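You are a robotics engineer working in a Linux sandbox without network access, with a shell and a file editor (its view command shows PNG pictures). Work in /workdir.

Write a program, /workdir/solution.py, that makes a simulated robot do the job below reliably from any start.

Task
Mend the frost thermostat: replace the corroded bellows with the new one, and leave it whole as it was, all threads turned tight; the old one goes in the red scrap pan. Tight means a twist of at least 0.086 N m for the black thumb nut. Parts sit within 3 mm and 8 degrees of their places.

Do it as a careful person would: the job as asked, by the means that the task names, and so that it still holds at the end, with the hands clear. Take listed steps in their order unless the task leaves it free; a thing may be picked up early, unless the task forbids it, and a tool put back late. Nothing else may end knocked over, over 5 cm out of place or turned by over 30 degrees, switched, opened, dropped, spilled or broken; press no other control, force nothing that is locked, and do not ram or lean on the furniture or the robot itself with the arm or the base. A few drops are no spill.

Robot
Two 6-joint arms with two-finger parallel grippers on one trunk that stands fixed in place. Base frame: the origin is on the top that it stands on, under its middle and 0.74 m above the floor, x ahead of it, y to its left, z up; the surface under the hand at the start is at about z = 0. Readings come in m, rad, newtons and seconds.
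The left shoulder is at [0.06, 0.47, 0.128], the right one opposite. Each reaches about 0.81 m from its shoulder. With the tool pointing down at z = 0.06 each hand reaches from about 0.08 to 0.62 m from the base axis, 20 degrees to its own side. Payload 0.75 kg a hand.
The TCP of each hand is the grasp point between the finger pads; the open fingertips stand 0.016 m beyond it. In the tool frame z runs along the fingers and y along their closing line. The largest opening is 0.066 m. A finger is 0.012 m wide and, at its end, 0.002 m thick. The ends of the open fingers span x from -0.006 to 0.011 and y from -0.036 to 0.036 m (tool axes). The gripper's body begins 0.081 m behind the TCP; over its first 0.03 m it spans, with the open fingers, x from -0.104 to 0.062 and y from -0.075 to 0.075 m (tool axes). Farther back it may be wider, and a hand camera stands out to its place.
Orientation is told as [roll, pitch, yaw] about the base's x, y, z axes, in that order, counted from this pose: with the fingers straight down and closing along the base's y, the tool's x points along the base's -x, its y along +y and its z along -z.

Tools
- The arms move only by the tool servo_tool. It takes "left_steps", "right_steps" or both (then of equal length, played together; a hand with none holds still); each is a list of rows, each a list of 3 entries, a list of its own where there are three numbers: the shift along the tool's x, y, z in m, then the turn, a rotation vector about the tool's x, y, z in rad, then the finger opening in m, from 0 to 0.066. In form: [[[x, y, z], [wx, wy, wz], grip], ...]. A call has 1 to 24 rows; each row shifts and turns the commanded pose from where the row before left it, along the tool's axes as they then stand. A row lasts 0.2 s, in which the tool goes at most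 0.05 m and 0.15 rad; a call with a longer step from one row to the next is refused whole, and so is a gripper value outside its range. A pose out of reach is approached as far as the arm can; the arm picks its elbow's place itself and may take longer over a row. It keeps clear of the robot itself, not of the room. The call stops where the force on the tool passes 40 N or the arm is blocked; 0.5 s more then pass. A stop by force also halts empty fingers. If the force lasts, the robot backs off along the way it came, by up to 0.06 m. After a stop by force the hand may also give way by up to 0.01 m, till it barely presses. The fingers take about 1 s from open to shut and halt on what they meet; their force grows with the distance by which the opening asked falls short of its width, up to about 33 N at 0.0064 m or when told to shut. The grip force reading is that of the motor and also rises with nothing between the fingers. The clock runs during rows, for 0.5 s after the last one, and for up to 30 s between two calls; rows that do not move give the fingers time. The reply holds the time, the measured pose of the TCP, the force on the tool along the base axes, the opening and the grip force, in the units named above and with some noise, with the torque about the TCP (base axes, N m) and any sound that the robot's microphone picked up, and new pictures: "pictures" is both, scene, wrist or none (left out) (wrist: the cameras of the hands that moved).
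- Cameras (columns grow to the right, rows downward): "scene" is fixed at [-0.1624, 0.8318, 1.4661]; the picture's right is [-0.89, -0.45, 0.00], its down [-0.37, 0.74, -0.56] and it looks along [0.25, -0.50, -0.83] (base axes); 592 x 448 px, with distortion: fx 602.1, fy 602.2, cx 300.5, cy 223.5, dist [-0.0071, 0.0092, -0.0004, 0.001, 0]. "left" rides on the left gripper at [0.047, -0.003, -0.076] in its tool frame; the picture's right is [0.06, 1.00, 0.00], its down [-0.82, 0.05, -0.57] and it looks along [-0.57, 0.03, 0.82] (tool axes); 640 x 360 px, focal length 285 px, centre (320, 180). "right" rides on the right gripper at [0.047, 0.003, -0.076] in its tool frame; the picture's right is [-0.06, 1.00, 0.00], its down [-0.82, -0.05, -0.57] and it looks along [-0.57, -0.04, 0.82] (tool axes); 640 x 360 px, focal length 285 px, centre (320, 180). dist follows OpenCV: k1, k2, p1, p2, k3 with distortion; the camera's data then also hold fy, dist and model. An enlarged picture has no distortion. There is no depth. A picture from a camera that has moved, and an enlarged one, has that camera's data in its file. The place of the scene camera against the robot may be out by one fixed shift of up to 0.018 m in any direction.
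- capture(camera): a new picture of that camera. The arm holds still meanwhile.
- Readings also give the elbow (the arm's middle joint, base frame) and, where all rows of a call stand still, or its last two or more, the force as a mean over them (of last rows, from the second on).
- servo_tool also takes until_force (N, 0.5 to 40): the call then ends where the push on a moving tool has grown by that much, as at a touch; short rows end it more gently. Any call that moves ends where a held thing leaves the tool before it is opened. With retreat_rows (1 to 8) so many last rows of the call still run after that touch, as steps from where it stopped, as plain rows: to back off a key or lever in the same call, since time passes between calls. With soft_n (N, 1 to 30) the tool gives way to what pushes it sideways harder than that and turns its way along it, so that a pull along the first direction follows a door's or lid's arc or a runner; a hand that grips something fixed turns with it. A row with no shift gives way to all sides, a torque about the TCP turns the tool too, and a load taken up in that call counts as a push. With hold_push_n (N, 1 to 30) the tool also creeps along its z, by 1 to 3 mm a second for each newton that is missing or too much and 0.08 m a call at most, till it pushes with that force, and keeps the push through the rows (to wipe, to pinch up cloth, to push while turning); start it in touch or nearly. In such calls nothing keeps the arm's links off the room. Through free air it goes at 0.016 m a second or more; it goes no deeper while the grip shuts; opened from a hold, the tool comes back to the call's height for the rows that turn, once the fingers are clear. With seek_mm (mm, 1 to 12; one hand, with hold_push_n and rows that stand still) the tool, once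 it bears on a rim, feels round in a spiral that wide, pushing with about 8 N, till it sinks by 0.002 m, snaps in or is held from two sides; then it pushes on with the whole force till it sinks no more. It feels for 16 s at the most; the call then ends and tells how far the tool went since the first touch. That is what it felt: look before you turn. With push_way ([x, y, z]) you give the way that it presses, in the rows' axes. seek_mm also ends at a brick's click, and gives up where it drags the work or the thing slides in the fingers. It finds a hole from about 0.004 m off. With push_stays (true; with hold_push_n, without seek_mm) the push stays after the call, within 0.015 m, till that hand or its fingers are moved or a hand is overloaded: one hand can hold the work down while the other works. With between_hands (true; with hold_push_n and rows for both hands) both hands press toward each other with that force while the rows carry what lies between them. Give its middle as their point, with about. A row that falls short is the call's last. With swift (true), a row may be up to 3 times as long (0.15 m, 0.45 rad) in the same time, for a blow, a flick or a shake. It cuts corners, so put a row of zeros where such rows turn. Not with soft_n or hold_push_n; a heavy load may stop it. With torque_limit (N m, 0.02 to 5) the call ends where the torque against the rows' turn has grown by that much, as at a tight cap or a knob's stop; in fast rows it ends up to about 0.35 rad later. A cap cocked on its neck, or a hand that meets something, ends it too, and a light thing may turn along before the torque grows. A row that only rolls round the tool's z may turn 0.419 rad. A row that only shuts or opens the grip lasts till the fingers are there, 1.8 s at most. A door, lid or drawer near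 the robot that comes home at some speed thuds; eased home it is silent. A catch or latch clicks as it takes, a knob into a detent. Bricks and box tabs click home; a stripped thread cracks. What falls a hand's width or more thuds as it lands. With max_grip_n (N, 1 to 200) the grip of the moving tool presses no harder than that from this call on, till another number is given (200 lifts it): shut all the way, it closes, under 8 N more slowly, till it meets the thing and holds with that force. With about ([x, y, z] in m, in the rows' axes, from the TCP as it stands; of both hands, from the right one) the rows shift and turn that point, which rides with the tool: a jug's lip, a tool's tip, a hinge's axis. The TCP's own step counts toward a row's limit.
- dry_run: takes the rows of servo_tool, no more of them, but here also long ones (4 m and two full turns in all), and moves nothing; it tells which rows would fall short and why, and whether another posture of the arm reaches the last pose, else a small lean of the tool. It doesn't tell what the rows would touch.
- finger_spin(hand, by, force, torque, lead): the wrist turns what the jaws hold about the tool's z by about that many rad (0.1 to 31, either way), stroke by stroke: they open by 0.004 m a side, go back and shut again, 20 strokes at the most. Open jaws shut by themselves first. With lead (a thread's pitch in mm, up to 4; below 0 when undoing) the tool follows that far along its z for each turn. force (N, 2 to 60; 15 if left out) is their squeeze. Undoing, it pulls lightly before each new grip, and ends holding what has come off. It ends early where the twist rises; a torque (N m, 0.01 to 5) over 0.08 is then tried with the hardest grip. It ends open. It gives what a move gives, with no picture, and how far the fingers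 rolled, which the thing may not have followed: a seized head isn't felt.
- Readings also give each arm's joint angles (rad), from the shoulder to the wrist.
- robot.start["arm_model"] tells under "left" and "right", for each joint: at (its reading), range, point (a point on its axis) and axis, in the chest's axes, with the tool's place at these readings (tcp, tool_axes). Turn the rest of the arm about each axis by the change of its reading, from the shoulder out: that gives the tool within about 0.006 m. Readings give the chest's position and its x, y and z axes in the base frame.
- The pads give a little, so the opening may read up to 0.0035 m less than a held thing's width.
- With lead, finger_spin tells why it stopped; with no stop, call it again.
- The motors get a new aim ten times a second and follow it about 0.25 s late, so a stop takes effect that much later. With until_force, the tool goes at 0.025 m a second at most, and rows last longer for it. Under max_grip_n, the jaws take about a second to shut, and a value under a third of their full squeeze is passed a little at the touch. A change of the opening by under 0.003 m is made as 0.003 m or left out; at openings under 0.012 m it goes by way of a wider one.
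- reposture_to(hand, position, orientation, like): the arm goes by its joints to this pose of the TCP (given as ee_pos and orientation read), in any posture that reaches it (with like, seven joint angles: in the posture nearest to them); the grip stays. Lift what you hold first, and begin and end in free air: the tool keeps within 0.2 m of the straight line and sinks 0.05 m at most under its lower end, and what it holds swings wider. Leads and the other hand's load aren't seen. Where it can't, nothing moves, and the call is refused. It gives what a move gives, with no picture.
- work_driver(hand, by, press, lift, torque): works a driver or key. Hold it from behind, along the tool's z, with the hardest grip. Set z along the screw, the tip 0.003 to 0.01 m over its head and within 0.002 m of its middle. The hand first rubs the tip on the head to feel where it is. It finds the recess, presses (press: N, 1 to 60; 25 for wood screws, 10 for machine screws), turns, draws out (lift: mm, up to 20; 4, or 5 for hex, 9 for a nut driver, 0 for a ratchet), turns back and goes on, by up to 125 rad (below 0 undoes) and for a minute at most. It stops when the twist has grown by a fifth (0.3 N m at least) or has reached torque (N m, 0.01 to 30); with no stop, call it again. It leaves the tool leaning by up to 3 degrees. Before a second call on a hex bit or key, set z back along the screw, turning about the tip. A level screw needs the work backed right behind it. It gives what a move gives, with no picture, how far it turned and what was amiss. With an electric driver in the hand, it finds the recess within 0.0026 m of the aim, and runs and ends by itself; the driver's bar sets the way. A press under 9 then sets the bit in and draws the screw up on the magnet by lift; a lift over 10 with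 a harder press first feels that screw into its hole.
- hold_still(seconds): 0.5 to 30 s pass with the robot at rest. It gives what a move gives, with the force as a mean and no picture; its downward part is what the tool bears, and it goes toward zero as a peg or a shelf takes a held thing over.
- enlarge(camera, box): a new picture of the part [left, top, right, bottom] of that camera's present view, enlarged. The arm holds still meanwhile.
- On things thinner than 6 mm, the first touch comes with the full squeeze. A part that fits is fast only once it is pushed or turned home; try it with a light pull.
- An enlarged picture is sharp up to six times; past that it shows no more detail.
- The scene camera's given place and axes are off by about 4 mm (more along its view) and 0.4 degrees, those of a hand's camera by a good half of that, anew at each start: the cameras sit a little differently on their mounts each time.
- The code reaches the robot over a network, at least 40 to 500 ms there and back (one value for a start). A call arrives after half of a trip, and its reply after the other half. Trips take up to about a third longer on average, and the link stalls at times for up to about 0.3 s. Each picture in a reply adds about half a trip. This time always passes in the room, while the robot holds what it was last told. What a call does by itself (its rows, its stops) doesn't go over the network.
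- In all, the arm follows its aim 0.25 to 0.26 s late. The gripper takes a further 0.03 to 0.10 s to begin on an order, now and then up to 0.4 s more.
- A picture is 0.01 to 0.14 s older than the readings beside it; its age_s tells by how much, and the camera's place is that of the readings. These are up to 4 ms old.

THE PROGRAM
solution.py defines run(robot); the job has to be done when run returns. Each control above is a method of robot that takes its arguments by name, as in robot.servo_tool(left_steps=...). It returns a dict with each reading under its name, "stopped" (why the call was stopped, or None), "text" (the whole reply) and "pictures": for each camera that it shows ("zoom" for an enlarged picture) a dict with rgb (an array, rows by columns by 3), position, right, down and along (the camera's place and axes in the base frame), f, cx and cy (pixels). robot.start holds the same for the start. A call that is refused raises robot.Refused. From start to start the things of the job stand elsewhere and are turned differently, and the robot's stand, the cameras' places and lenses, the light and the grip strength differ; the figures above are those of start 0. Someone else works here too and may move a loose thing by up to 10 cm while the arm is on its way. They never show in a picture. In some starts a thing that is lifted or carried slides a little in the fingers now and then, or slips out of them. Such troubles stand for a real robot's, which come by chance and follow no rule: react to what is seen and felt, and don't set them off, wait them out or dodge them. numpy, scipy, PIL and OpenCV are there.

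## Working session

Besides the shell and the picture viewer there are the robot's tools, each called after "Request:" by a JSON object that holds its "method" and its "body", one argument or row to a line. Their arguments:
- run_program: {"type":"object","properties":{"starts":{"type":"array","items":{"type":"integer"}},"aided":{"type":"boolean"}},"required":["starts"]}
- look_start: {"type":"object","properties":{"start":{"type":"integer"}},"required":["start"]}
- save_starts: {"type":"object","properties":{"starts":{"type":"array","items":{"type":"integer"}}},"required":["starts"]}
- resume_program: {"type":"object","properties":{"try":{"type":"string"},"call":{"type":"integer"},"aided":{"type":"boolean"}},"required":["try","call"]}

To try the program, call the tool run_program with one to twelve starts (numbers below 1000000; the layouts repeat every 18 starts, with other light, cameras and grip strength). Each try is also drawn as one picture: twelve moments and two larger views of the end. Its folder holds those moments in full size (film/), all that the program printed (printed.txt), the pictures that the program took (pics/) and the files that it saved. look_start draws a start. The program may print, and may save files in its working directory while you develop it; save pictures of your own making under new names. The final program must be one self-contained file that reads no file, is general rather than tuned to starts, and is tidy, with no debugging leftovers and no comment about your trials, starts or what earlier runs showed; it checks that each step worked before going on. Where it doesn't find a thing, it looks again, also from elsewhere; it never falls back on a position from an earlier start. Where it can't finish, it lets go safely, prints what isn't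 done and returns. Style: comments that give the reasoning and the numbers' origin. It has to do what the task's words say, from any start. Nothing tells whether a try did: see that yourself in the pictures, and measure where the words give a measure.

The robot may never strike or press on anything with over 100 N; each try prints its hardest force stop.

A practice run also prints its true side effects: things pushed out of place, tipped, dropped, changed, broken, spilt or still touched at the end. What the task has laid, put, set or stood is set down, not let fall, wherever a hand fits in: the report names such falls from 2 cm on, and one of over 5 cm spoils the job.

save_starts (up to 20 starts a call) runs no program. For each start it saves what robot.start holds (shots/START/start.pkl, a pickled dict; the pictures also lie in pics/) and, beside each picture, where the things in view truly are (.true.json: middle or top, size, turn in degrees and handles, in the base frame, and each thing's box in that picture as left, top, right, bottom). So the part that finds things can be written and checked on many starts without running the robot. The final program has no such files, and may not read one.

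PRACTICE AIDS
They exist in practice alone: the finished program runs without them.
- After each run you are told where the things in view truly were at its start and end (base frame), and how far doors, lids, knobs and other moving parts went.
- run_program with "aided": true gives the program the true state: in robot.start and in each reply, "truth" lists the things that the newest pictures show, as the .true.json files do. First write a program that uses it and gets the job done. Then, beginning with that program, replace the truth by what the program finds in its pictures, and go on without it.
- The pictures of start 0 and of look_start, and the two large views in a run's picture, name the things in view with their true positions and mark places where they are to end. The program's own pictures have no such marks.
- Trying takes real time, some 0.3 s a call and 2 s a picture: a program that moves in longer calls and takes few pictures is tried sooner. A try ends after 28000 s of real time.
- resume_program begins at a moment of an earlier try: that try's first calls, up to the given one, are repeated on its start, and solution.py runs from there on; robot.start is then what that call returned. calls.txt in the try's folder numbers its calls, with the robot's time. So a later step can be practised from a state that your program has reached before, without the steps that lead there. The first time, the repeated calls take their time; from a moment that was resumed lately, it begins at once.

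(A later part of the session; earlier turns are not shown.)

```bash
cd /workdir && cat src/00_geometry.py src/10_arm.py
```

```text
import re
from collections import namedtuple
from contextlib import suppress
from copy import copy
from functools import cached_property

import cv2
import numpy as np
from scipy.linalg import block_diag
from scipy.ndimage import minimum_filter, white_tophat
from scipy.spatial.distance import cdist
from scipy.spatial.transform import Rotation

MM = 0.001
DEG = np.pi / 180
CUBE = np.array([(x, y, z) for x in (-1, 1) for y in (-1, 1) for z in (-1, 1)])


# ---------------------------------------------------------------- poses (4 x 4, metres)

def pose(R=None, p=(0, 0, 0)):
    T = np.eye(4)
    if R is not None:
        T[:3, :3] = R
    T[:3, 3] = p
    return T


def inv(T):
    return pose(T[:3, :3].T, -T[:3, :3].T @ T[:3, 3])


def rot(v):
    return cv2.Rodrigues(np.asarray(v, float))[0]


def rotvec(R):
    return Rotation.from_matrix(R).as_rotvec()


def apply(T, points):
    return np.asarray(points) @ T[:3, :3].T + T[:3, 3]


def flat(x, y, yaw=0.0, z=0.0):
    """The pose of something that stands upright."""
    return pose(rot([0, 0, yaw]), (x, y, z))


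def shift(x=0.0, y=0.0, z=0.0):
    """A shift given in millimetres."""
    return pose(None, (x * MM, y * MM, z * MM))


def raised(T, mm):
    return shift(z=mm) @ T


def yaw_of(T):
    return np.arctan2(T[1, 0], T[0, 0])


def tilt_of(T):
    return np.arccos(np.clip(T[2, 2], -1, 1))


def wrap(angle, period=2 * np.pi):
    return (angle + period / 2) % period - period / 2


def gap(A, B):
    """The shift and the turn (base axes) that lead from pose A to pose B."""
    return np.r_[B[:3, 3] - A[:3, 3], rotvec(B[:3, :3] @ A[:3, :3].T)]


def moved(T, step):
    return pose(rot(step[3:]) @ T[:3, :3], T[:3, 3] + step[:3])


def adjoint(T):
    """Takes a small shift and turn along the axes of T to the axes that T is given in."""
    R = T[:3, :3]
    return np.block([[R, np.cross(np.eye(3), T[:3, 3]) @ R], [0 * R, R]])


def norm(v):
    return float(np.linalg.norm(v))


class Trouble(Exception):
    """A step has not worked."""


class Hidden(Trouble):
    """A part is out of sight or out of reach where it has fallen."""


# ---------------------------------------------------------------- the arms

FINGERS_DOWN = np.diag([-1.0, 1.0, -1.0])
JOINTS = [0, 1, 3, 4, 5, 6]          # the third of the seven listed joints does not move
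OPEN = 0.066
# A joint is a spring towards its aim. It slips once it lags by more than BAND, and creeps inside
# that band with the time constant CREEP. All three were measured with slow ramps and steps.
STIFFNESS = np.array([70.0, 220.0, 400.0, 20.0, 60.0, 10.0])            # N m / rad
BAND = np.array([0.25, 1.08, 0.57, 0.18, 0.43, 0.35]) * DEG
CREEP = np.array([13.0, 28.0, 8.5, 30.0, 18.0, 12.0])                   # s
SAG = np.array([0.0, -1.2, 0.0, 0.3, 0.0, -0.2]) * DEG                    # aim - angle of a joint at ease
ROW, STILL = 0.2, (np.zeros(3), np.zeros(3))                            # s; a row that does not move
STRETCH = 0.598          # shoulder to wrist; 0.606 is the straight arm


class Kinematics:
    def __init__(self, model, chest):
        self.at = np.array(model["at"])[JOINTS]
        self.limits = np.array(model["range"])[JOINTS]
        self.points = apply(chest, np.array(model["point"])[JOINTS])
        axes = np.array(model["axis"])[JOINTS] @ chest[:3, :3].T
        self.axes = axes / np.linalg.norm(axes, axis=1)[:, None]
        self.tool = chest @ pose(Rotation.from_matrix(np.array(model["tool_axes"]).T).as_matrix(), model["tcp"])
        self.roll_sign = np.sign(self.axes[5] @ self.tool[:3, 2])

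    def chain(self, q):
        """The tool's pose, and a point on each joint's axis with that axis."""
        R, p, points, axes = np.eye(3), np.zeros(3), [], []
        for axis, point, turn in zip(self.axes, self.points, q - self.at):
            here = R @ point + p
            points.append(here)
            axes.append(R @ axis)
            R = R @ rot(axis * turn)
            p = here - R @ point
        return pose(R, p) @ self.tool, np.array(points), np.array(axes)

    def forward(self, q):
        return self.chain(q)[0]

    def jacobian(self, q):
        T, points, axes = self.chain(q)
        return T, np.c_[np.cross(axes, T[:3, 3] - points), axes].T

    def inverse(self, T, q):
        for _ in range(30):
            now, J = self.jacobian(q)
            error = gap(now, T)
            if np.abs(error).max() < 1e-6:
                break
            step = np.linalg.solve(J.T @ J + 1e-7 * np.eye(6), J.T @ error)
            q = q + step * min(1.0, 0.3 / (np.abs(step).max() + 1e-12))
        return q

    def to_wrist(self, T):
        """From the shoulder to the wrist's middle, with the tool at T."""
        return apply(T @ inv(self.tool), self.points[4]) - self.points[1]

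    def solve(self, T):
        """The angles for pose T with the elbow up and the wrist not flipped over."""
        way, way_at_start = self.to_wrist(T), self.to_wrist(self.tool)
        waist = self.at[0] + self.axes[0, 2] * wrap(np.arctan2(way[1], way[0]) - np.arctan2(way_at_start[1], way_at_start[0]))
        q = np.array([waist, 0.2, 1.3, 0.0, 1.3, 0.0])
        q[5] = self.roll_sign * yaw_of(inv(self.forward(q)) @ T)
        q = self.inverse(T, q)
        return np.r_[q[:5], wrap(q[5])]


class Arm:
    """One arm: steers the soft, sticky joints to where the hand should truly be."""

    def __init__(self, robot, name, start, model):
        self.robot, self.name, self.other = robot, name, None
        self.kin = Kinematics(model, pose(np.array(start["chest axes"]).T, start["chest position"]))
        self.offset = np.zeros(6)        # true joint angles minus the read ones, learnt from the pictures
        self.opening, self.told_opening, self.hold, self.heard = OPEN, OPEN, None, ""
        self.read(start)
        self.aim, self.seen_at = self.q + SAG, self.q
        self.ease, self.ease_doubt = SAG.copy(), np.full(6, (0.5 * DEG) ** 2)

    def read(self, reply):
        name = self.name
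        told = pose(Rotation.from_euler("xyz", reply[name + "_orientation"]).as_matrix() @ FINGERS_DOWN,
                    reply[name + "_ee_pos"])
        # Angles are told in steps of 0.1 degrees, the place in steps of 0.1 mm: weigh them so.
        q = np.array(reply[name + "_joint angles"])[JOINTS]
        T, J = self.kin.jacobian(q)
        weight = np.r_[np.full(3, 1 / 0.04e-3), np.full(3, 1 / (0.035 * DEG))]
        A = J * weight[:, None]
        self.q = q + np.linalg.solve(A.T @ A + np.eye(6) / (0.04 * DEG) ** 2, A.T @ (weight * gap(T, told)))
        self.time = reply["t"]
        self.width = reply[name + "_gripper_width"]
        self.force = np.array(reply[name + "_contact_force"])
        self.torque = np.array(reply[name + "_torque"])

    @property
    def T(self):
        """The true pose of the hand, as far as it is known."""
        return self.kin.forward(self.q + self.offset)

    @property
    def roll_angle(self):
        """The last joint's angle, counted clockwise as seen from above a hand that points down."""
        return self.kin.roll_sign * self.q[5]

    def correct(self, error):
        self.offset = self.offset + error

    def angles_for(self, T, near=None):
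        return self.kin.inverse(T, (self.q if near is None else near) + self.offset) - self.offset

    def reach(self, T):
        """The angles for pose T, or None where the arm cannot work well: stretched, at a limit, or with a straight wrist."""
        if not 0.2 < norm(self.kin.to_wrist(T)) < STRETCH:
            return None
        q = self.kin.solve(T) - self.offset
        inside = (np.abs(q - self.kin.limits.mean(1)) < np.ptp(self.kin.limits, axis=1) / 2 - 0.1).all()
        return q if inside and q[4] > 0.4 and abs(q[3]) < 1.4 else None

    def play(self, steps, aims, **options):
        """One call with these steps, which take the joints' aim through aims. Returns why it ended early, if it did."""
        # A row that only works the fingers lasts till they are there; they go first, so that they drag nothing along.
        fingers = int(self.opening != self.told_opening)
        steps, aims = [STILL] * fingers + steps, [self.aim] * (1 + fingers) + aims
        rows = [[np.asarray(move).tolist(), np.asarray(turn).tolist(), float(self.opening)] for move, turn in steps]
        reply = self.robot.servo_tool(**{self.name + "_steps": rows}, **options)
        self.read(reply)
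        self.other.read(reply)
        self.heard += " ".join(line for line in reply["text"].split("\n") if line.startswith("heard"))
        self.told_opening = self.opening
        # A row that would lead into the robot itself is left out, and is the call's last.
        short = re.search(r"as far as the arm can: row (\d+)", reply["text"])
        self.aim = aims[int(short[1]) - 1 if short else -1]
        # A stop makes the measured pose the commanded one, for both arms.
        for arm in (self, self.other) if reply["stopped"] else ():
            arm.aim, arm.ease_doubt = arm.q, np.full(6, (0.5 * DEG) ** 2)
        if "left the tool" in str(reply["stopped"]):
            raise Trouble("something has slipped from the %s hand" % self.name)
        return reply["stopped"] or short and "out of reach"

    def resync(self):
        """Rows are steps from a commanded pose that is never told. In free air, this makes it known again."""
        self.aim, T = self.q, self.kin.forward(self.q)
        reply = self.robot.reposture_to(hand=self.name, position=T[:3, 3].tolist(), like=np.insert(self.q, 2, 0).tolist(),
                                        orientation=Rotation.from_matrix(T[:3, :3] @ FINGERS_DOWN).as_euler("xyz").tolist())
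        self.read(reply)

    def send(self, aims, free=True, **options):
        """Play one row for each set of joint aims. In free air, learn from the outcome where the joints are at ease."""
        for first in range(0, len(aims), 23):
            part, q, time = [self.aim] + aims[first:first + 23], self.q, self.time
            poses = [self.kin.forward(aim) for aim in part]
            steps = [inv(A) @ B for A, B in zip(poses, poses[1:])]
            stopped = self.play([(D[:3, 3], rotvec(D[:3, :3])) for D in steps], part[1:], **options)
            if stopped:
                return stopped
            if free:
                self.learn_ease(q, part, self.time - time)
        return None

    def learn_ease(self, q, aims, duration):
        def outcome(ease):
            angle = q
            spans = [max(duration - ROW * len(aims) - 0.1, 0.0)] + [ROW] * (len(aims) - 2) + [0.5]
            for aim, span in zip(aims, spans):
                lag = np.clip(aim - ease - angle, -BAND, BAND)
                angle = aim - ease - lag * np.exp(-span / CREEP)
            return angle
        probe = np.sqrt(self.ease_doubt)
        slope = (outcome(self.ease + probe) - outcome(self.ease - probe)) / (2 * probe)
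        self.ease_doubt = self.ease_doubt + (0.02 * DEG) ** 2 + min(0.3 * norm(self.q - q), 0.2) * (1.0 * DEG) ** 2
        noise = (0.04 * DEG) ** 2 + (0.12 * DEG * slope) ** 2
        gain = self.ease_doubt * slope / (self.ease_doubt * slope ** 2 + noise)
        surprise = self.q - outcome(self.ease)
        if np.abs(surprise).max() > 1.5 * DEG:      # friction cannot explain this: something was in the way
            return
        self.ease = np.clip(self.ease + gain * surprise, SAG - 1.5 * DEG, SAG + 1.5 * DEG)
        self.ease_doubt = self.ease_doubt * (1 - gain * slope)

    def ramp(self, start, end, speed=0.1):
        """Joint aims, one a row, that lead evenly from start to end within the limits of a row."""
        way = [self.kin.forward(q) for q in np.linspace(start, end, 6)]
        step = 5 * np.array([gap(A, B) for A, B in zip(way, way[1:])])
        count = max(np.linalg.norm(step[:, :3], axis=1).max() / (speed * ROW), np.linalg.norm(step[:, 3:], axis=1).max() / 0.135,
                    np.abs(end - start)[:5].max() / 0.1, 1)
        return list(np.linspace(start, end, int(np.ceil(count)) + 1)[1:])

    def stride(self, *targets, speed=0.1, dwell=4, **options):
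        """Take the joints through these sets of angles."""
        aims, here = [self.aim], self.q
        for target in np.clip(targets, *(self.kin.limits + [0.04, -0.04]).T):
            change = target - here
            # Lead by most of the friction band for a real move; a tiny one is left to the creep, which
            # cannot overshoot. The shoulder hardly creeps, so it is led sooner.
            lead = np.sign(change) * np.minimum(np.abs(change) * [2, 8, 2, 2, 2, 2], [0.7, 0.88, 0.7, 0.7, 0.7, 0.7] * BAND)
            first, last = here + self.ease + lead, target + self.ease + lead
            leg = self.ramp(first, last, speed)
            aims += self.ramp(aims[-1], first) + leg if len(leg) > 1 else self.ramp(aims[-1], last)
            here = target
        return self.send(aims[1:] + aims[-1:] * dwell, **options)

    def roll(self, angle, step=0.35, **options):
        """Turn about the tool's z alone; such rows may be longer. Clockwise from above is positive."""
        count = max(int(np.ceil(abs(angle) / step)), 1)
        aims = list(np.linspace(self.aim, self.aim + np.eye(6)[5] * self.kin.roll_sign * angle, count + 1)[1:])
        return self.play([(np.zeros(3), [0, 0, angle / count])] * count + [STILL], aims + aims[-1:], **options)

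    def nudge(self, T, **options):
        """A small move, made by the wrist where a slight lean allows it: the wrist sticks least."""
        error = gap(self.T, T)
        lean = norm(error[3:])
        error[3:] *= max(0.0, 1 - 0.3 * DEG / (lean + 1e-9))
        if norm(error[:3]) > 4 * MM or lean > 1.2 * DEG:
            return self.stride(self.angles_for(T), **options)
        weight = np.array([1, 1, 0.5, 0.04, 0.04, 0.08])
        A = self.kin.jacobian(self.q + self.offset)[1] * weight[:, None]
        reluctance = np.diag([0.1, 0.01, 0.15, 0.03, 0.03, 0.01]) ** 2
        return self.stride(self.q + np.linalg.solve(A.T @ A + reluctance, A.T @ (weight * error)), **options)

    def settle(self, T, within=0.5, tries=6, **options):
        """Bring the hand to pose T, to within so many mm sideways."""
        for _ in range(tries):
            error = gap(self.T, T)
            if norm(error[:2]) < within * MM and abs(error[2]) < (within + 0.4) * MM and norm(error[3:]) < 1.2 * DEG:
                return True
            self.nudge(T, **options)
        return False

    def come_down(self, T, within):
        """Arrive at pose T from above, so that the joints have taken up their slack and will go on straight."""
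        aim = T
        for _ in range(4):
            self.stride(self.angles_for(raised(aim, 8)), self.angles_for(aim), speed=0.03, dwell=0, free=False)
            error = gap(self.T, T)
            print("      come_down", error[:3] / MM, error[3:] / DEG)  # DEV
            if norm(error[:2]) < within * MM and abs(error[2]) < 2 * MM and norm(error[3:]) < 0.8 * DEG:
                return
            aim = moved(aim, 0.6 * error)

    def go_on(self, mm):
        """Go on downwards by so many mm."""
        start = self.T
        aims = [self.aim + self.angles_for(raised(start, -part)) - self.q for part in np.linspace(0, mm, 2 + int(mm / 4))[1:]]
        return self.send(aims + aims[-1:], free=False)

    def loaded(self, q, force):
        """The aims with which the hand, held at angles q, exerts this force (base axes)."""
        torque = self.kin.jacobian(q)[1][:3].T @ force
        spring = torque / STIFFNESS
        return q + self.ease + spring + np.clip(3 * spring, -0.85 * BAND, 0.85 * BAND)

    def push(self, force, q=None, speed=0.02):
        aim = self.loaded(self.q if q is None else q, np.asarray(force, float))
        return self.send(self.ramp(self.aim, aim, speed) + [aim] * 2, free=False)

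    def grip(self, opening, **options):
        self.opening = opening
        return self.send([self.aim] * 2, free=False, **options)
```

```bash
cd /workdir && cat src/20_vision.py src/25_parts.py
```

```text
# ---------------------------------------------------------------- shapes and how they look

# Each colour as the cameras mostly show it, and how far its three tones (see below) stray with the light.
COLOURS = dict(table=((82, 98, 68), (0.6, 0.09, 0.14)), black=((50, 46, 42), (0.4, 0.09, 0.12)),
               grey=((78, 73, 70), (0.35, 0.09, 0.12)), white=((205, 195, 175), (0.27, 0.11, 0.14)),
               red=((180, 42, 32), (0.6, 0.5, 0.4)), green=((45, 130, 52), (0.6, 0.35, 0.2)),
               brass=((195, 145, 48), (0.45, 0.2, 0.25)), rust=((85, 64, 42), (0.4, 0.16, 0.16)),
               jet=((20, 19, 17), (0.3, 0.09, 0.12)), printed=((225, 218, 205), (0.25, 0.11, 0.14)))
NAMES = list(COLOURS)
TABLE, GREEN, PRINTED = NAMES.index("table"), NAMES.index("green"), NAMES.index("printed")
DULL = len(NAMES)        # mirrors its surroundings or hardly shows: it hides things but gives no edges


def tone(rgb):
    """Brightness and two hues, on a log scale so that shade only shifts the first."""
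    r, g, b = np.moveaxis(np.log(np.asarray(rgb, np.float32) + 20), -1, 0)
    return np.stack([(r + g + b) / 3, 1.6 * (r - g), b - (r + g) / 2], -1)


TONES = np.vstack([tone([rgb for rgb, _ in COLOURS.values()]), np.zeros(3)])


class Solid:
    """An upright box or cylinder between two corners (given in mm)."""

    def __init__(self, is_round, colour, low, high, facing=None):
        self.is_round, self.colour, self.facing = is_round, NAMES.index(colour) if colour else DULL, facing
        self.low, self.high = np.array(low) * MM, np.array(high) * MM
        self.middle, self.half = (self.low + self.high) / 2, (self.high - self.low) / 2

    def hit(self, eye, rays):
        """How far along each ray it is met (inf if never), and on which face."""
        a, b = (self.low - eye) / rays, (self.high - eye) / rays
        near, far = np.minimum(a, b), np.maximum(a, b)
        if self.is_round:
            c = eye[:2] - self.middle[:2]
            A, B = (rays[:, :2] ** 2).sum(1), rays[:, :2] @ c
            root = np.sqrt(np.maximum(B * B - A * (c @ c - self.half[0] ** 2), 0))
            near[:, :2], far[:, :2] = ((-B - root) / A)[:, None], ((-B + root) / A)[:, None]
        depth = near.max(1)
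        return np.where((depth < far.min(1)) & (depth > 0), depth, np.inf), near.argmax(1)

    def outline(self, eye, step):
        """Points along every line that may show as an edge, each with the line's direction."""
        lines, parts = [], []
        if self.is_round:
            radius, to_eye = self.half[0], eye[:2] - self.middle[:2]
            turns = np.linspace(0, 2 * np.pi, max(10, int(2 * np.pi * radius / step)), endpoint=False)
            ring = np.c_[np.cos(turns), np.sin(turns), 0 * turns]
            for z in (1, -1) if self.half[2] > 0.2 * MM else (1,):
                parts.append(np.c_[self.middle + (ring + [0, 0, z]) * self.half, np.cross([0, 0, 1], ring)])
            if norm(to_eye) > radius:
                for turn in np.arctan2(to_eye[1], to_eye[0]) + np.array([1, -1]) * np.arccos(radius / norm(to_eye)):
                    lines.append(([np.cos(turn), np.sin(turn), 0], 2))
        else:
            lines = [(np.roll([0, u, v], axis), axis) for axis in range(3) for u in (-1, 1) for v in (-1, 1)]
        for centre, axis in lines:
            count, along = int(2 * self.half[axis] / step), np.eye(3)[axis]
            spread = (2 * np.arange(count)[:, None] + 1) / max(count, 1) - 1
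            parts.append(np.c_[self.middle + (centre + spread * along) * self.half, np.tile(along, (count, 1))])
        return np.vstack(parts)

    def distance(self, points):
        out = np.abs(points - self.middle)
        if self.is_round:
            out = np.stack([np.hypot(out[..., 0], out[..., 1]), out[..., 2]], -1) - self.half[1:]
        else:
            out = out - self.half
        return np.linalg.norm(np.maximum(out, 0), axis=-1) + np.minimum(out.max(-1), 0)


def box(colour, x0, x1, y0, y1, z0, z1, facing=None):
    return Solid(False, colour, (x0, y0, z0), (x1, y1, z1), facing)


def disc(colour, radius, z0, z1, x=0.0, y=0.0):
    return Solid(True, colour, (x - radius, y - radius, z0), (x + radius, y + radius, z1))


def lit(solids, T):
    """Bright metal is white only while it faces up."""
    return [solid for solid in solids if solid.facing is None or T[2, :3] @ solid.facing > 0.6]


def cast(shapes, rays):
    """Depth, colour and face number of what rays from the origin meet among (solids, pose) pairs."""
    depth, colour, face = np.full(len(rays), np.inf), np.zeros(len(rays), int), np.full(len(rays), -1)
    length = (rays ** 2).sum(1)
    for i, (solids, T) in enumerate(shapes):
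        eye, turned = inv(T)[:3, 3], rays @ T[:3, :3] + 1e-12
        for k, solid in enumerate(solids):
            way = solid.middle - eye
            near = np.flatnonzero((turned @ way) ** 2 >= (way @ way - solid.half @ solid.half) * length)
            if len(near):
                here, side = solid.hit(eye, turned[near])
                nearer = here < depth[near]
                near = near[nearer]
                depth[near], colour[near], face[near] = here[nearer], solid.colour, 4 * (100 * i + k) + side[nearer]
    return depth, colour, face


def twisted(T, twist):
    """A pose after a small shift and turn along its own axes."""
    return T @ pose(rot(twist[3:]), twist[:3])


class Picture:
    def __init__(self, data):
        rgb, self.f = data["rgb"], data["f"]
        self.centre = np.array([data["cx"], data["cy"]]) - 0.5       # pixel 0 covers 0 to 1
        if "dist" in data:
            K = np.array([[self.f, 0, self.centre[0]], [0, self.f, self.centre[1]], [0, 0, 1]])
            rgb = cv2.undistort(rgb, K, np.asarray(data["dist"], float))
        self.rgb, self.size = rgb, np.array(rgb.shape[1::-1])
        self.tone = tone(cv2.GaussianBlur(rgb.astype(np.float32), (0, 0), 0.6))
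        self.hidden = np.zeros(rgb.shape[:2], np.uint8)
        axes = np.c_[data["right"], data["down"], data["along"]]
        self.told = pose(Rotation.from_matrix(axes).as_matrix(), data["position"])

    def pixels(self, points):
        return points[..., :2] / np.maximum(points[..., 2:], 1e-3) * self.f + self.centre

    def rays(self, pixels):
        return np.c_[(pixels - self.centre) / self.f, np.ones(len(pixels))]

    def hide(self, points):
        """Leave out what lies behind the hull of these points (camera axes)."""
        cv2.fillConvexPoly(self.hidden, cv2.convexHull(self.pixels(points).clip(-5000, 5000).astype(np.int32)), 1)

    def shows(self, pixels):
        u, v = np.moveaxis(np.clip(pixels, 0, self.size - 1).astype(int), -1, 0)
        return ((pixels > 3) & (pixels < self.size - 4)).all(-1) & (self.hidden[v, u] == 0)

    @cached_property
    def likeness(self):
        """For each pixel and colour, 0 to 1: how well they agree. The green top shows the camera's colour cast."""
        tones = self.tone[self.hidden == 0]
        top = tones[(np.abs(tones - TONES[TABLE]) < [0.6, 0.18, 0.2]).all(1)]
        cast_off = (np.median(top, 0) - TONES[TABLE]) * [0.5, 1, 1] if len(top) > 5000 else 0
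        layers = [1 / (1 + (((self.tone - cast_off - middle) / spread) ** 2).sum(-1) ** 2 / 25)
                  for middle, (_, spread) in zip(TONES, COLOURS.values())]
        # Unlike a white wall, printed paper has strokes on it.
        kernel = np.ones((17, 17))
        paper = cv2.morphologyEx(layers[PRINTED], cv2.MORPH_CLOSE, kernel) * (self.hidden == 0)
        strokes = (cv2.morphologyEx(self.tone[..., 0], cv2.MORPH_BLACKHAT, kernel) > 0.2) * (paper > 0.5)
        layers[PRINTED] = paper * np.minimum(cv2.blur(np.float32(strokes), (41, 41)) / 0.08, 1)
        return np.float32(layers + [0 * layers[0]]) * (self.hidden == 0)

    def edges(self, shapes, index):
        """The visible edge points of one shape: place on it, pixel, normal, and the step in tone to expect."""
        solids, T = shapes[index]
        eye = inv(T)[:3, 3]
        step = 3.5 * norm(eye) / self.f
        found = [(k, solid.outline(eye, step)[:0 if solid.colour == DULL else None]) for k, solid in enumerate(solids)]
        lines = np.vstack([points for _, points in found])
        owner = 100 * index + np.concatenate([np.full(len(points), k) for k, points in found])
        seen = apply(T, lines[:, :3])
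        at = self.pixels(seen)
        along = (self.pixels(apply(T, lines[:, :3] + 1e-4 * lines[:, 3:])) - at) / 1e-4
        length = np.linalg.norm(along, axis=1)
        keep = (seen[:, 2] > 0.02) & self.shows(at) & (length * seen[:, 2] > 0.3 * self.f)
        points, at, owner, seen = lines[keep, :3], at[keep], owner[keep], seen[keep]
        normal = along[keep, ::-1] * [-1, 1] / length[keep, None]
        depth, colour, face = (a.reshape(4, -1) for a in cast(
            shapes, self.rays(np.vstack([at + k * normal for k in (-0.1, 0.1, -1.8, 1.8)]))))
        keep = ((depth[:2].min(0) > seen[:, 2] - 0.8 * MM) & (face[0] != face[1]) & (face[:2] // 4 == owner).any(0)
                & (colour[:2] == colour[2:]).all(0))
        # Where a mirroring face borders on a coloured one, the edge shows but its step is unknown.
        contrast = (TONES[colour[1]] - TONES[colour[0]]) * (colour[:2] != DULL).all(0)[:, None]
        return points[keep], at[keep], normal[keep], contrast[keep]

    def profiles(self, at, normal, contrast, reach):
        """How strongly the expected step shows across each edge, at every half pixel up to reach."""
        steps = np.arange(-reach - 1, reach + 1.1, 0.5)
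        line = at[:, None] + normal[:, None] * steps[:, None]
        tones = 0
        for k in (-1.2, 0, 1.2):
            grid = (line + k * (normal[:, ::-1] * [1, -1])[:, None]).astype(np.float32)
            tones = tones + cv2.remap(self.tone, grid, None, cv2.INTER_LINEAR, borderMode=cv2.BORDER_REPLICATE) / 3
        change, size = tones[:, 4:] - tones[:, :-4], np.linalg.norm(contrast, axis=1)[:, None]
        # Shade and gloss can turn a step in brightness round; the step in hue remains.
        signed = np.maximum(*(np.einsum("nsc,nc->ns", change, way / np.maximum(np.linalg.norm(way, axis=1), 0.3)[:, None])
                              for way in (contrast, contrast * [0, 1, 1])))
        return steps[2:-2], np.maximum(np.where(size > 0.2, signed, 0.4 * np.linalg.norm(change, axis=2)), 0)

    def slopes(self, T, points, normal):
        """How many pixels each edge moves along its normal for a twist of the shape."""
        seen = apply(T, points)
        across = np.c_[normal, -(normal * seen[:, :2]).sum(1) / seen[:, 2]] * self.f / seen[:, 2:] @ T[:3, :3]
        return np.c_[across, np.cross(points, across)]


def best_on_grid(J, doubt, steps, strength):
    """Try all values of the three twists that move the edges most, so that no near-by edge misleads the fit."""
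    root = np.linalg.cholesky(doubt)
    power, ways = np.linalg.eigh(root.T @ J.T @ J @ root / len(J))
    ranges = [np.linspace(-3.2, 3.2, 2 * min(int(2.2 * np.sqrt(max(p, 0))), 13) + 1) for p in power[-3:]]
    grid = np.stack(np.meshgrid(*[r if len(r) > 1 else [0.0] for r in ranges]), -1).reshape(-1, 3)
    twists = grid @ (root @ ways[:, -3:]).T
    some = np.arange(0, len(J), 1 + len(J) // 200)
    value = cv2.blur(cv2.dilate(strength[some], np.ones((1, 3))), (3, 1))
    index = np.clip((twists @ J[some].T - steps[0]) * 2 + 0.5, 0, len(steps) - 1).astype(int)
    return twists[np.argmax(value[np.arange(len(some)), index].mean(1) - 0.002 * (grid ** 2).sum(1))]


def agreement(normals, found, unseen):
    """The share of the edges that were found, in the direction where it is worst; it is `unseen` where there are none.

    Something that has slid along its length still matches with its long sides; this does not let it pass.
    """
    everything = normals.T @ normals + 4 * np.eye(2)
    return float(np.linalg.eigvals(np.linalg.solve(everything, normals.T * found @ normals + 4 * unseen * np.eye(2))).real.min())


def track(picture, shapes, count, doubt, unseen):
    """Fit the first count shapes to the picture; the others only hide them.

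    Returns their twists, the information that the picture gives on these, and how well the picture shows
    the edges between like colours (which are faint) and those between unlike ones.
    """
    twist, prior, reach = np.zeros(6 * count), np.linalg.inv(doubt), None
    for _ in range(3):
        now = [(solids, twisted(T, twist[6 * i:6 * i + 6]) if i < count else T) for i, (solids, T) in enumerate(shapes)]
        found = [picture.edges(now, i) for i in range(count)]
        if sum(len(edges[0]) for edges in found) < 8:
            return 0 * twist, 0 * doubt, 0.0, unseen
        J = block_diag(*[picture.slopes(now[i][1], found[i][0], found[i][2]) for i in range(count)])
        first = reach is None
        reach = int(np.clip(2 + 4 * np.sqrt((J @ doubt * J).sum(1).mean()), 3, 40)) if first else max(2, min(reach // 2, 5))
        _, at, normal, contrast = (np.vstack(column) for column in zip(*found))
        steps, step = picture.profiles(at, normal, contrast, reach)
        strength = step ** 2 / (step ** 2 + 0.1 ** 2) * np.sqrt(np.minimum(step / 0.6, 1))
        change = best_on_grid(J, doubt, steps, strength.astype(np.float32)) if first and reach > 4 else 0 * twist
        left, middle, right = step[:, :-2], step[:, 1:-1], step[:, 2:]
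        places = steps[1:-1] + np.clip(0.25 * (left - right) / np.minimum(left - 2 * middle + right, -1e-9), -0.25, 0.25)
        strength = strength[:, 1:-1] * ((middle >= left) & (middle > right))
        rows, sure = np.arange(len(J)), np.linalg.norm(contrast, axis=1) > 0.2
        for width in np.geomspace(min(0.6 * reach, 2.5), 0.8, 4):
            likely = strength * np.exp(-0.5 * ((places - (J @ change)[:, None]) / width) ** 2)
            best = likely.argmax(1)
            weight = likely[rows, best] / (likely[rows, best] + 0.1)
            weighted = J.T * weight * np.where(sure, 1, 0.3) / (2 * width) ** 2    # neighbours share their errors
            information = weighted @ J
            change = np.linalg.solve(information + prior, weighted @ places[rows, best] - prior @ twist)
        twist = twist + change
    picture.last = found, places[rows, best] - J @ change, weight * np.where(sure, 1, 0.3), J  # DEV
    return twist, information, weight[~sure].sum() / ((~sure).sum() + 4), agreement(normal[sure], weight[sure] > 0.45, unseen)


def surface(shapes, xy, side=1):
    """The height (-1 where there is none) and the colour of the shapes' top at these places; with side -1, their depth from below."""
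    eye = pose(rot([np.pi * (side > 0), 0, 0]), (0, 0, 100.0 * side))       # from this far the rays are all but parallel
    rays = apply(inv(eye), np.c_[xy.reshape(-1, 2), np.zeros(xy.size // 2)])
    depth, colour, _ = cast([(solids, inv(eye) @ T) for solids, T in shapes], rays / rays[:, 2:])
    return np.where(np.isfinite(depth), 100.0 - depth, -1).reshape(xy.shape[:-1]), colour.reshape(xy.shape[:-1])


def pattern(shapes, size):
    """Points on top of the shapes with their colours, and a ring round them at the heights of their underside and top."""
    grid = np.arange(-8.5, 9) * size / 14
    xy = np.stack(np.meshgrid(grid, grid), -1)
    shapes = [([solid for solid in solids if solid.colour != DULL], T) for solids, T in shapes]
    (top, colour), (minus_bottom, _) = surface(shapes, xy), surface(shapes, xy, -1)
    rim, minus_foot = cv2.dilate(top, np.ones((3, 3))), cv2.dilate(minus_bottom, np.ones((3, 3)))
    inside, ring = top > -1, (top == -1) & (rim > -1)
    return np.c_[xy[inside], top[inside]], colour[inside], np.c_[xy[ring], -minus_foot[ring]], np.c_[xy[ring], rim[ring]]


def vote(views, shapes, size, centre, radius, ground, turns, allowed):
    """Search round centre for where the colours in (picture, camera pose) views fit the shapes, at so many turns.

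    They rest on the table or on top of the ground shapes.
    Returns the best few as (fit, pose); each plain view adds about 0.8 to the fit.
    """
    top, colour, low_ring, high_ring = pattern(shapes, size)
    main = np.bincount(colour).argmax()
    share = 1 / np.sqrt(np.bincount(colour)[colour])      # a small patch of another colour tells much
    normal = np.r_[-np.linalg.lstsq(top[:, :2] - top[:, :2].mean(0), top[:, 2], rcond=None)[0], 1]
    normal, maps = normal / norm(normal), []
    for picture, _ in views:
        like, visible = picture.likeness, picture.hidden == 0
        maps.append((np.pad(like - like[TABLE] - 0.15 * visible, ((0, 0), (1, 1), (1, 1))),
                     np.pad(np.maximum(like[TABLE], like[GREEN] * (main != GREEN)) - like[main] - 0.4 * visible, 1)))

    def on_ground(places):
        return np.c_[places, np.maximum(surface(ground, places[:, :2])[0], 0)]

    def placed(places, points):
        x, y, yaw, z = places.T[..., None]
        return np.stack([x + np.cos(yaw) * points[:, 0] - np.sin(yaw) * points[:, 1],
                         y + np.sin(yaw) * points[:, 0] + np.cos(yaw) * points[:, 1], z + points[:, 2]], -1)

    def lookup(picture, C, points):
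        u, v = np.moveaxis(np.clip(picture.pixels(apply(inv(C), points)) + 1.5, 0, picture.size + 1).astype(int), -1, 0)
        return v, u

    def fit(places, some=slice(None)):
        places = on_ground(places)
        tops, *rings = (placed(places, points[some]) for points in (top, low_ring, high_ring))
        middle, tip = np.moveaxis(placed(places, top.mean(0) + [0 * normal, normal]), 1, 0)
        total = 0
        for (picture, C), (inside, around) in zip(views, maps):
            # Seen edge on, a face would fit into any sliver of its colour.
            squarely = ((tip - middle) * (C[:3, 3] - middle)).sum(1) / np.linalg.norm(C[:3, 3] - middle, axis=1)
            total += np.clip(squarely / 0.6, 0, 1) * (inside[(colour[some], *lookup(picture, C, tops))] @ share[some] / share[some].sum()
                                                      + 0.6 * np.maximum(*(around[lookup(picture, C, ring)] for ring in rings)).mean(1))
        return total

    def grid(reach, step, angles):
        line = np.arange(-np.floor(reach / step), np.floor(reach / step) + 1) * step
        return np.stack(np.meshgrid(line, line, np.unique(angles)), -1).reshape(-1, 3)

    step, turn = min(size / 7, 0.03), 2 * np.pi / turns
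    places = grid(radius, step, np.arange(turns) * turn) + np.r_[centre, 0]
    places = places[(np.hypot(*(places[:, :2] - centre).T) < radius) & allowed(places)]
    scores = np.concatenate([fit(part, slice(0, None, 3)) for part in np.array_split(places, 1 + len(places) // 4000)])
    results = []
    for _ in range(5):
        best = places[scores.argmax()]
        scores[(np.hypot(*(places - best)[:, :2].T) < 0.3 * size) & (np.abs(wrap(places[:, 2] - best[2], np.pi / 2)) < 25 * DEG)] = -np.inf
        for fine in (3, 8):
            near = best + grid(2.01 / fine * step, step / fine, np.arange(-2, 3) * turn / fine * (turns > 1))
            near_scores = fit(near)
            best = near[np.argmax(near_scores - 0.01 * np.hypot(*(near - best)[:, :2].T) / size)]
        results.append((near_scores.max(), flat(*on_ground(best[None])[0])))
    return sorted(results, key=lambda result: -result[0])


# ---------------------------------------------------------------- the things of the job
# Sizes in mm, fitted to close pictures of each part. A part's origin is the middle of its underside.

STUDS = (-30, 46)        # along the plate; the terminal block is at its -x end
PITCH, THREAD = 0.8 * MM, 6.05      # an M5 thread; turns from tight to free
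AXIS = 8                 # bellows, spindle and knob stand here
PLATE = ([box("black", -61.35, 61.35, -27.55, 27.55, 0.3, 10.3), box("white", -51.75, -38.05, -16.85, 16.85, 10.3, 22)]
         + [disc("grey", 2.5, 22, 22.8, -45, y) for y in (-11, 0, 11)]
         + [solid for x in STUDS for solid in (disc(None, 4.65, 10.3, 32.8, x), disc("white", 4.65, 32.8, 33, x),
                                               disc("white", 2.55, 33, 47.3, x))])
BRIDGE = ([box(None, -47, 47, -12.1, 12.1, 0, 7.8), box("white", -47, 47, -12.1, 12.1, 7.8, 8, (0, 0, 1)),
           box("white", -47, 47, 12.1, 12.2, 0, 8, (0, 1, 0)), box("white", -47, 47, -12.2, -12.1, 0, 8, (0, -1, 0)),
           box("red", -11.75, 11.75, -10.65, 10.65, 8, 15), disc("brass", 5.05, 15, 19.1), disc("brass", 3.1, 19.1, 33.7)]
          + [disc("black", 2.85, 8, 8.05, x - AXIS) for x in STUDS]
          + [box("brass", x - 2.5, x + 2.5, -15.4, 15.4, 12, 12.3) for x in (-6.15, 6.15)])
NUT = [disc("jet", 7.6, 0.3, 9.6)]
NEW_BELLOWS = [disc("brass", 19, 6, 19.1), disc("brass", 3.75, 19.1, 20.8), disc("brass", 7.75, 0, 6)]
OLD_BELLOWS = [disc("rust", 19, 6, 19.1), disc(None, 8, 0, 6)]
COVER = [box("white", -61.8, 61.8, -27.9, 27.9, 0, 47), disc("black", 4.5, 47, 47.05, AXIS)]
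KNOB = [disc("grey", 21.8, 0, 2.2), disc("grey", 15.3, 2.2, 18.5), disc("white", 12, 18.5, 19)]
TRAY_FLOOR = 4


def tray(colour, x, y, height, wall=6):
    return [box(colour, -x, x, -y, y, 0, TRAY_FLOOR), box(colour, -x, x, -y, wall - y, 0, height),
            box(colour, -x, x, y - wall, y, 0, height), box(colour, -x, wall - x, -y, y, 0, height),
            box(colour, x - wall, x, -y, y, 0, height)]


SPARES_TRAY, SCRAP_PAN = tray("green", 65, 55, 24), tray("red", 70, 60, 30)
# The leaflet is an A3 card that leans back on a prop; its origin is under the card's middle.
CARD, CARD_PLACE = [box("printed", -210, 210, 0, 2, 0, 297)], pose(rot([-26.5 * DEG, 0, 0]), (0, -66 * MM, 0))
PROP = [box(None, -210, 210, 20, 130, 0, 150)]
# The robot's own middle post, which leans back from a round foot at the origin.
POST_FOOT = [disc(None, 46, 0, 45), disc(None, 42, 45, 75), disc(None, 32, 75, 115)]
POST, POST_PLACE = [disc(None, 23, 0, 650)], pose(rot([0, -17.5 * DEG, 0]), (0, 0, 0.08))
```

```bash
cd /workdir && cat src/30_world.py
```

```text
# ---------------------------------------------------------------- what is where

def spread(sideways, up, tilt, turn):
    """Standard deviations (mm, mm, degrees, degrees) as a covariance of the six errors of a pose."""
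    return np.diag(np.array([sideways * MM, sideways * MM, up * MM, tilt * DEG, tilt * DEG, turn * DEG]) ** 2)


def level(T, doubt):
    """Takes a doubt from level axes to the axes of pose T."""
    A = block_diag(T[:3, :3].T, T[:3, :3].T)
    return A @ doubt @ A.T


STANDING, FITTED, RIGID = spread(0, 0.3, 0.15, 0), spread(0.3, 0.3, 0.4, 0.5), spread(0, 0, 0, 0)
# Between flat pads a thing can slide two ways and pivot one way; tool axes, about the pads' middle.
PLAY, PADS = np.diag(np.array([0.5 * MM, 0.12 * MM, 0.5 * MM, 0.25 * DEG, 0.7 * DEG, 0.3 * DEG]) ** 2), shift(2, 0, 11)
# What the models' own faults leave, however many edges are seen. The rims of trays and cards are easily mixed up.
SHARP, ROUGH = spread(0.12, 0.12, 0.15, 0.15), spread(7, 7, 3, 3)

# The hand, in mm along the tool's axes, measured in pictures. A finger widens and thickens from its tip.
TIP, TIP_X = 17, (-2.2, 8.1)
HAND = np.array([(x, y, -86, 16) for x in (-8, 10) for y in np.linspace(-62, 62, 7)]            # rail
                + [(30, 0, -88, 16), (48, 0, -88, 17)]                                          # camera
                + [(x, y, -124, 30) for x in (-88, -55) for y in (-8, 8)]                       # bracket
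                + [(0, 0, z, 38) for z in (-125, -165, -205)]) * MM


def finger(side, opening):
    """Points on the skin of one finger."""
    return np.array([(x, side * (opening / 2 / MM + y), TIP - 72 * part)
                     for part in (0, 0.08, 0.18, 0.3, 0.45, 0.62, 0.8, 1.0, 1.2)
                     for x in np.linspace(TIP_X[0] - 20 * min(part, 1), TIP_X[1] + 25 * min(part, 1), 3)
                     for y in (0, 2 + 20 * part)]) * MM


def spheres(arm, q, opening):
    """The arm at angles q as rows of x, y, z and radius."""
    T, joints, _ = arm.kin.chain(q + arm.offset)
    skin = np.vstack([finger(side, opening) for side in (-1, 1)])
    links = np.vstack([np.linspace(joints[1], joints[2], 6), np.linspace(joints[2], joints[4], 7)[1:]])
    return np.vstack([np.c_[apply(T, skin), np.zeros(len(skin))], np.c_[apply(T, HAND[:, :3]), HAND[:, 3]],
                      np.c_[links, [0.06] + [0.045] * 4 + [0.06] + [0.045] * 6]])


def apart(balls, others):
    """The least gap between two arms' spheres, less a margin; the fingers are better known than the rest."""
    radii = balls[:, 3:] + others[:, 3]
    return (cdist(balls[:, :3], others[:, :3]) - radii - np.where(radii > 0, 12, 5) * MM).min()


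Fit = namedtuple("Fit", "twist errors learnt detail share")
Guess = namedtuple("Guess", "bonus T doubt picture share", defaults=(0.0,))


class Thing:
    """Something that stands on the table or rides on its parent, which is another thing or an arm."""

    def __init__(self, name, solids=(), grips=(), margin=0.0, clear=0, is_round=False, look_alike=360, home=None, topples=()):
        self.name, self.solids, self.margin, self.is_round = name, solids, margin * MM, is_round
        self.grips, self.grip = grips, grips[0] if grips else None
        self.parent, self.local, self.loose = None, None, True
        self.clear, self.look_alike, self.home = clear, look_alike, home
        if solids:
            self.skin = np.vstack([solid.outline(np.array([0, 0, 9.0]), 8 * MM)[:, :3] for solid in solids])
            self.size, self.extent = np.ptp(self.skin[:, :2], axis=0).max(), np.linalg.norm(self.skin, axis=1).max()
            self.rests = [np.eye(4)] + [self.resting(rot(np.array(turn) * DEG)) for turn in topples]

    def resting(self, R):
        """Its pose when it is turned by R and rests on the origin."""
        skin = self.skin @ R.T
        return pose(R, -np.r_[(skin.min(0) + skin.max(0))[:2] / 2, skin[:, 2].min()])

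    @property
    def T(self):
        return self.local if self.parent is None else self.parent.T @ self.local

    @property
    def root(self):
        """The thing or arm that carries it all."""
        return self if self.parent is None else getattr(self.parent, "root", self.parent)

    def correct(self, error):
        if self.local is not None:
            self.local = twisted(self.local, error)


class World:
    """Keeps the poses of arms, cameras and things in one Kalman filter.

    The hands' readings are some degrees off, so what counts is a thing's pose against the hand, and
    each picture corrects both.
    """

    def __init__(self, robot, things):
        start = robot.start
        self.robot, self.all_things = robot, things
        self.landmark = things[0]        # the parts have their homes on it, and its many edges help any picture that shows it
        self.arms = [Arm(robot, name, start, start["arm_model"][name]) for name in ("left", "right")]
        self.scene = Thing("scene")
        for arm, other in zip(self.arms, self.arms[::-1]):
            arm.other, arm.camera = other, Thing(arm.name)
        self.nodes = self.arms + [arm.camera for arm in self.arms] + [self.scene] + things
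        self.P = np.zeros((6 * len(self.nodes),) * 2)
        # The doubts of cameras and joints follow what the robot's description says of their errors.
        self.put(self.scene, None, Picture(start["pictures"]["scene"]).told, spread(10, 10, 0.4, 0.4))
        for arm in self.arms:
            self.put(arm.camera, arm, inv(arm.T) @ Picture(start["pictures"][arm.name]).told, spread(2, 3.5, 0.25, 0.25))
            self.loosen(arm, np.diag(np.array([0.6, 0.6, 0.6, 1.8, 1.8, 1.8]) * DEG) ** 2)

    @property
    def things(self):
        return [thing for thing in self.all_things if thing.root in self.arms or thing.root.local is not None]

    def family(self, thing):
        return [thing] + [member for child in self.all_things if child.parent is thing for member in self.family(child)]

    def slot(self, node):
        return slice(6 * self.nodes.index(node), 6 * self.nodes.index(node) + 6)

    def loosen(self, node, doubt):
        self.P[self.slot(node), self.slot(node)] += doubt

    def put(self, thing, parent, local, doubt):
        thing.parent, thing.local = parent, local
        self.P[self.slot(thing)] = self.P[:, self.slot(thing)] = 0
        self.loosen(thing, doubt)

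    def slope(self, node):
        """How the errors of all poses and joints add up to a twist of this node along its own axes."""
        slope = np.zeros((6, len(self.P)))
        if node in self.arms:
            T, J = node.kin.jacobian(node.q + node.offset)
            slope[:, self.slot(node)] = block_diag(T[:3, :3].T, T[:3, :3].T) @ J
            return slope
        slope[:, self.slot(node)] = np.eye(6)
        return slope if node.parent is None else slope + adjoint(inv(node.local)) @ self.slope(node.parent)

    def picture(self, camera, zoom_on=None):
        """A new picture with the arms masked out; enlarged on the given points, if any."""
        C, arm = inv(camera.T), camera.parent
        if zoom_on is None:
            picture = Picture(self.robot.capture(camera=camera.name)["pictures"][camera.name])
        else:
            whole = Picture(self.robot.start["pictures"][camera.name])
            at = whole.pixels(apply(C, zoom_on))
            half = whole.size / 2 * np.clip(((np.ptp(at, axis=0) + 40) / whole.size).max(), 0.3, 0.99)
            middle = np.clip((at.min(0) + at.max(0)) / 2, half, whole.size - half)
            window = [int(edge) for edge in np.r_[middle - half, middle + half]]
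            picture = Picture(self.robot.enlarge(camera=camera.name, box=window)["pictures"]["zoom"])
        picture.camera = camera
        for other in self.arms:
            hulls = [apply(other.T, finger(side, other.width)[:, None] + CUBE * [2.5, 1.5, 2] * MM).reshape(-1, 3) for side in (-1, 1)]
            if other is not arm:
                hulls += [ball[:3] + CUBE * (0.8 * ball[3] + 5 * MM) for ball in spheres(other, other.q, other.width) if ball[3]]
            for hull in hulls:
                if apply(C, hull)[:, 2].min() > 0:
                    picture.hide(apply(C, hull))
        if arm:
            # The gears give with posture and load, so the joints' offsets wander as the arm moves.
            turned = np.abs(arm.q - arm.seen_at)
            wander = 0.02 + 0.06 * min(norm(turned[:5]), 1) + 0.08 * np.minimum(10 * turned, 1) * [0.3, 0.3, 0.3, 1, 1, 1.5]
            self.loosen(arm, np.diag(wander * DEG) ** 2)
            arm.seen_at = arm.q
        return picture

    def fit(self, picture, group, unseen=0.3):
        """Fit a group of things to the picture, and work out what that would tell of all poses."""
        C, others = picture.camera.T, [thing for thing in self.things if thing not in group]
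        G = np.vstack([self.slope(thing) - adjoint(inv(thing.T) @ C) @ self.slope(picture.camera) for thing in group])
        # Distance is judged by size, and sizes are known to some thousandths.
        depth = np.concatenate([np.r_[0.004 * (inv(thing.T) @ C)[:3, 3], 0, 0, 0] for thing in group])
        gain = self.P @ G.T
        doubt = G @ gain + np.outer(depth, depth) + block_diag(*[ROUGH if thing.margin else SHARP for thing in group])
        shapes = [(lit(thing.solids, thing.T), inv(C) @ thing.T) for thing in group + others]
        twist, information, detail, share = track(picture, shapes, len(group), doubt, unseen)
        learnt = gain @ np.linalg.solve(np.eye(len(doubt)) + information @ doubt, information) @ gain.T
        return Fit(twist, gain @ np.linalg.solve(doubt, twist), learnt, detail, share)

    def observe(self, picture, group, need=0.6, unseen=0.3):
        """Learn from the picture if it agrees well enough with a group of things. Tells if it does."""
        for again in (True, False):
            fit = self.fit(picture, group, unseen)
            self.share = fit.share  # DEV
            if fit.share < need:
                return False
            for node in self.nodes:
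                node.correct(fit.errors[self.slot(node)])
            # A large correction is only roughly linear: fit once more from there.
            if not again or norm(fit.twist[:3]) < 4 * MM and norm(fit.twist[3:6]) < 2 * DEG:
                self.P -= (fit.learnt + fit.learnt.T) / 2
                return True

    def ground(self, thing):
        """The shapes on which a part may come to lie."""
        return [(other.solids, other.T) for other in self.things if thing.home is not None and other is not thing and other.root not in self.arms]

    def candidates(self, thing, pictures, centre, radius, rest=np.eye(4), allowed=lambda places: True):
        """The spots where the colours of these pictures together would have a thing lie in this resting pose, as (fit, spot)."""
        family = self.family(thing)
        shapes = [(lit(member.solids, rest), rest @ self.within(thing, member)) for member in family]
        size = np.ptp(np.vstack([apply(T, member.skin) for member, (_, T) in zip(family, shapes)])[:, :2], axis=0).max()
        turns = 24 if not thing.is_round else 1 if abs(rest[2, 2]) > 0.99 else 12
        return vote([(picture, picture.camera.T) for picture in pictures], shapes, size, centre, radius, self.ground(thing), turns, allowed)

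    def within(self, thing, member):
        return np.eye(4) if member is thing else self.within(thing, member.parent) @ member.local

    def guesses(self, thing, picture, centre, radius, fallen, last):
        """Poses that a thing may have in a picture, with a bonus for the likely ones."""
        for twin in self.things:
            if twin.solids is thing.solids and twin is not thing:
                picture.hide(apply(inv(picture.camera.T) @ twin.T, 1.2 * twin.skin))
        if fallen:
            yield Guess(0.1, last, level(last, STANDING + spread(4, 0, 0, 4)), picture)
        if fallen and thing.home is not None:
            yield Guess(0.1, raised(self.landmark.T @ thing.home, 2), spread(2, 4, 3, 3), picture)
        for rest in thing.rests if fallen else thing.rests[:1]:
            lying = abs(rest[2, 2]) < 0.99
            slack = (0.05 + 0.07 * lying * thing.is_round) * thing.size / MM
            for order, (fit, spot) in enumerate(self.candidates(thing, [picture], centre, radius, rest)):
                doubt = level(rest, STANDING + spread(slack, min(0.4 * spot[2, 3] / MM, 3), 0, 4 + 5 * lying))
                # Colours tell little of which way round a thing stands; its edges do.
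                for turn in range(0, 360, 30 if lying and thing.is_round else thing.look_alike) if fit > 0.4 - 0.1 * fallen else ():
                    T = spot @ flat(0, 0, turn * DEG) @ rest
                    # Where they do not either, it is likeliest to have turned least.
                    yield Guess(0.2 * fit + (0.01 * np.cos(yaw_of(inv(last) @ T)) if fallen else 0), T, doubt, picture)
                if fallen and fit > 0.3 and order < 2:
                    for T in self.leaning(thing, spot, rest):
                        yield Guess(0.2 * fit - 0.08 - 2 * T[2, 3], T, level(T, spread(0.1 * thing.size / MM, 3, 9, 9)), picture)

    def leaning(self, thing, spot, rest):
        """Tilted poses near a spot in which a part would rest against something."""
        ground = self.ground(thing)
        for bearing in np.arange(8) * np.pi / 4 if ground else ():
            for tilt in (17, 40):
                T = spot @ thing.resting(rot(tilt * DEG * rot([0, 0, bearing])[:, 0]) @ rest[:3, :3])
                skin = apply(T, thing.skin)
                # Where the colours put it is rough, so it may lie on the table as well as on what is under that place.
                for height in {0.0, round(float((surface(ground, skin[:, :2])[0].clip(0) - skin[:, 2]).max() + spot[2, 3]), 2)}:
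                    lift = shift(z=(height - spot[2, 3]) / MM)
                    if -8 * MM < min(solid.distance(apply(inv(S) @ lift, skin)).min() for solids, S in ground for solid in solids) < 6 * MM:
                        yield lift @ T

    def rank(self, thing, guesses, detail):
        """Fit a thing from each guess, and keep the best few unlike results. The faint edges count with the weight `detail`."""
        fits, best, marks = [], [], thing.size * np.vstack([np.zeros(3), np.eye(3)[2 * thing.is_round:]])
        for guess in guesses:
            self.put(thing, None, guess.T, guess.doubt)
            fit = self.fit(guess.picture, self.family(thing))
            fits.append((fit.share + detail * fit.detail + guess.bonus,
                         guess._replace(T=twisted(guess.T, fit.errors[self.slot(thing)]), share=fit.share)))
        for _, guess in sorted(fits, key=lambda fit: -fit[0]):
            if len(best) < 8 and all(np.abs(apply(guess.T, marks) - apply(other.T, marks)).max() > 0.15 * thing.size for other in best):
                best.append(guess)
        print("     rank", thing.name, " | ".join("%.2f %.2f b%.2f t%.0f %s" % (s, g.share, g.bonus, tilt_of(g.T) / DEG, F(g.T[:3, 3] / MM, 0)) for s, g in sorted(fits, key=lambda entry: -entry[0]) if any(g is b for b in best[:3])), len(fits)) if best and best[0].share > 0.5 else 0  # DEV
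        return best

    def locate(self, thing, pictures, centre, radius, fallen=False, enlarge=False):
        """Search the pictures for a thing within radius of centre. An enlarged picture can bear out a weak find."""
        before, last = (thing.parent, thing.local, STANDING), thing.T
        guesses = self.rank(thing, [guess for picture in pictures for guess in self.guesses(thing, picture, centre, radius, fallen, last)], 0.1)
        guesses = self.rank(thing, guesses, 0.1)
        if enlarge and guesses and guesses[0].share > 0.47:
            close = self.picture(guesses[0].picture.camera, apply(guesses[0].T, thing.skin))
            rivals = [guess for guess in guesses if guess.share > 0.4 and norm((guess.T - guesses[0].T)[:3, 3]) < thing.size]
            guesses = self.rank(thing, [guess._replace(picture=close) for guess in rivals], 0.6)
        if guesses and guesses[0].share > (0.68 if enlarge else 0.72):
            # The picture is to tell where the thing is, and not where the camera is.
            _, T, doubt, picture, _ = guesses[0]
            self.put(thing, None, T, doubt + level(T, spread(2 if enlarge else 25, 0, 0, 2 if enlarge else 4)))
            if self.observe(picture, self.family(thing)):
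                return True
        self.put(thing, *before)
        return False
```

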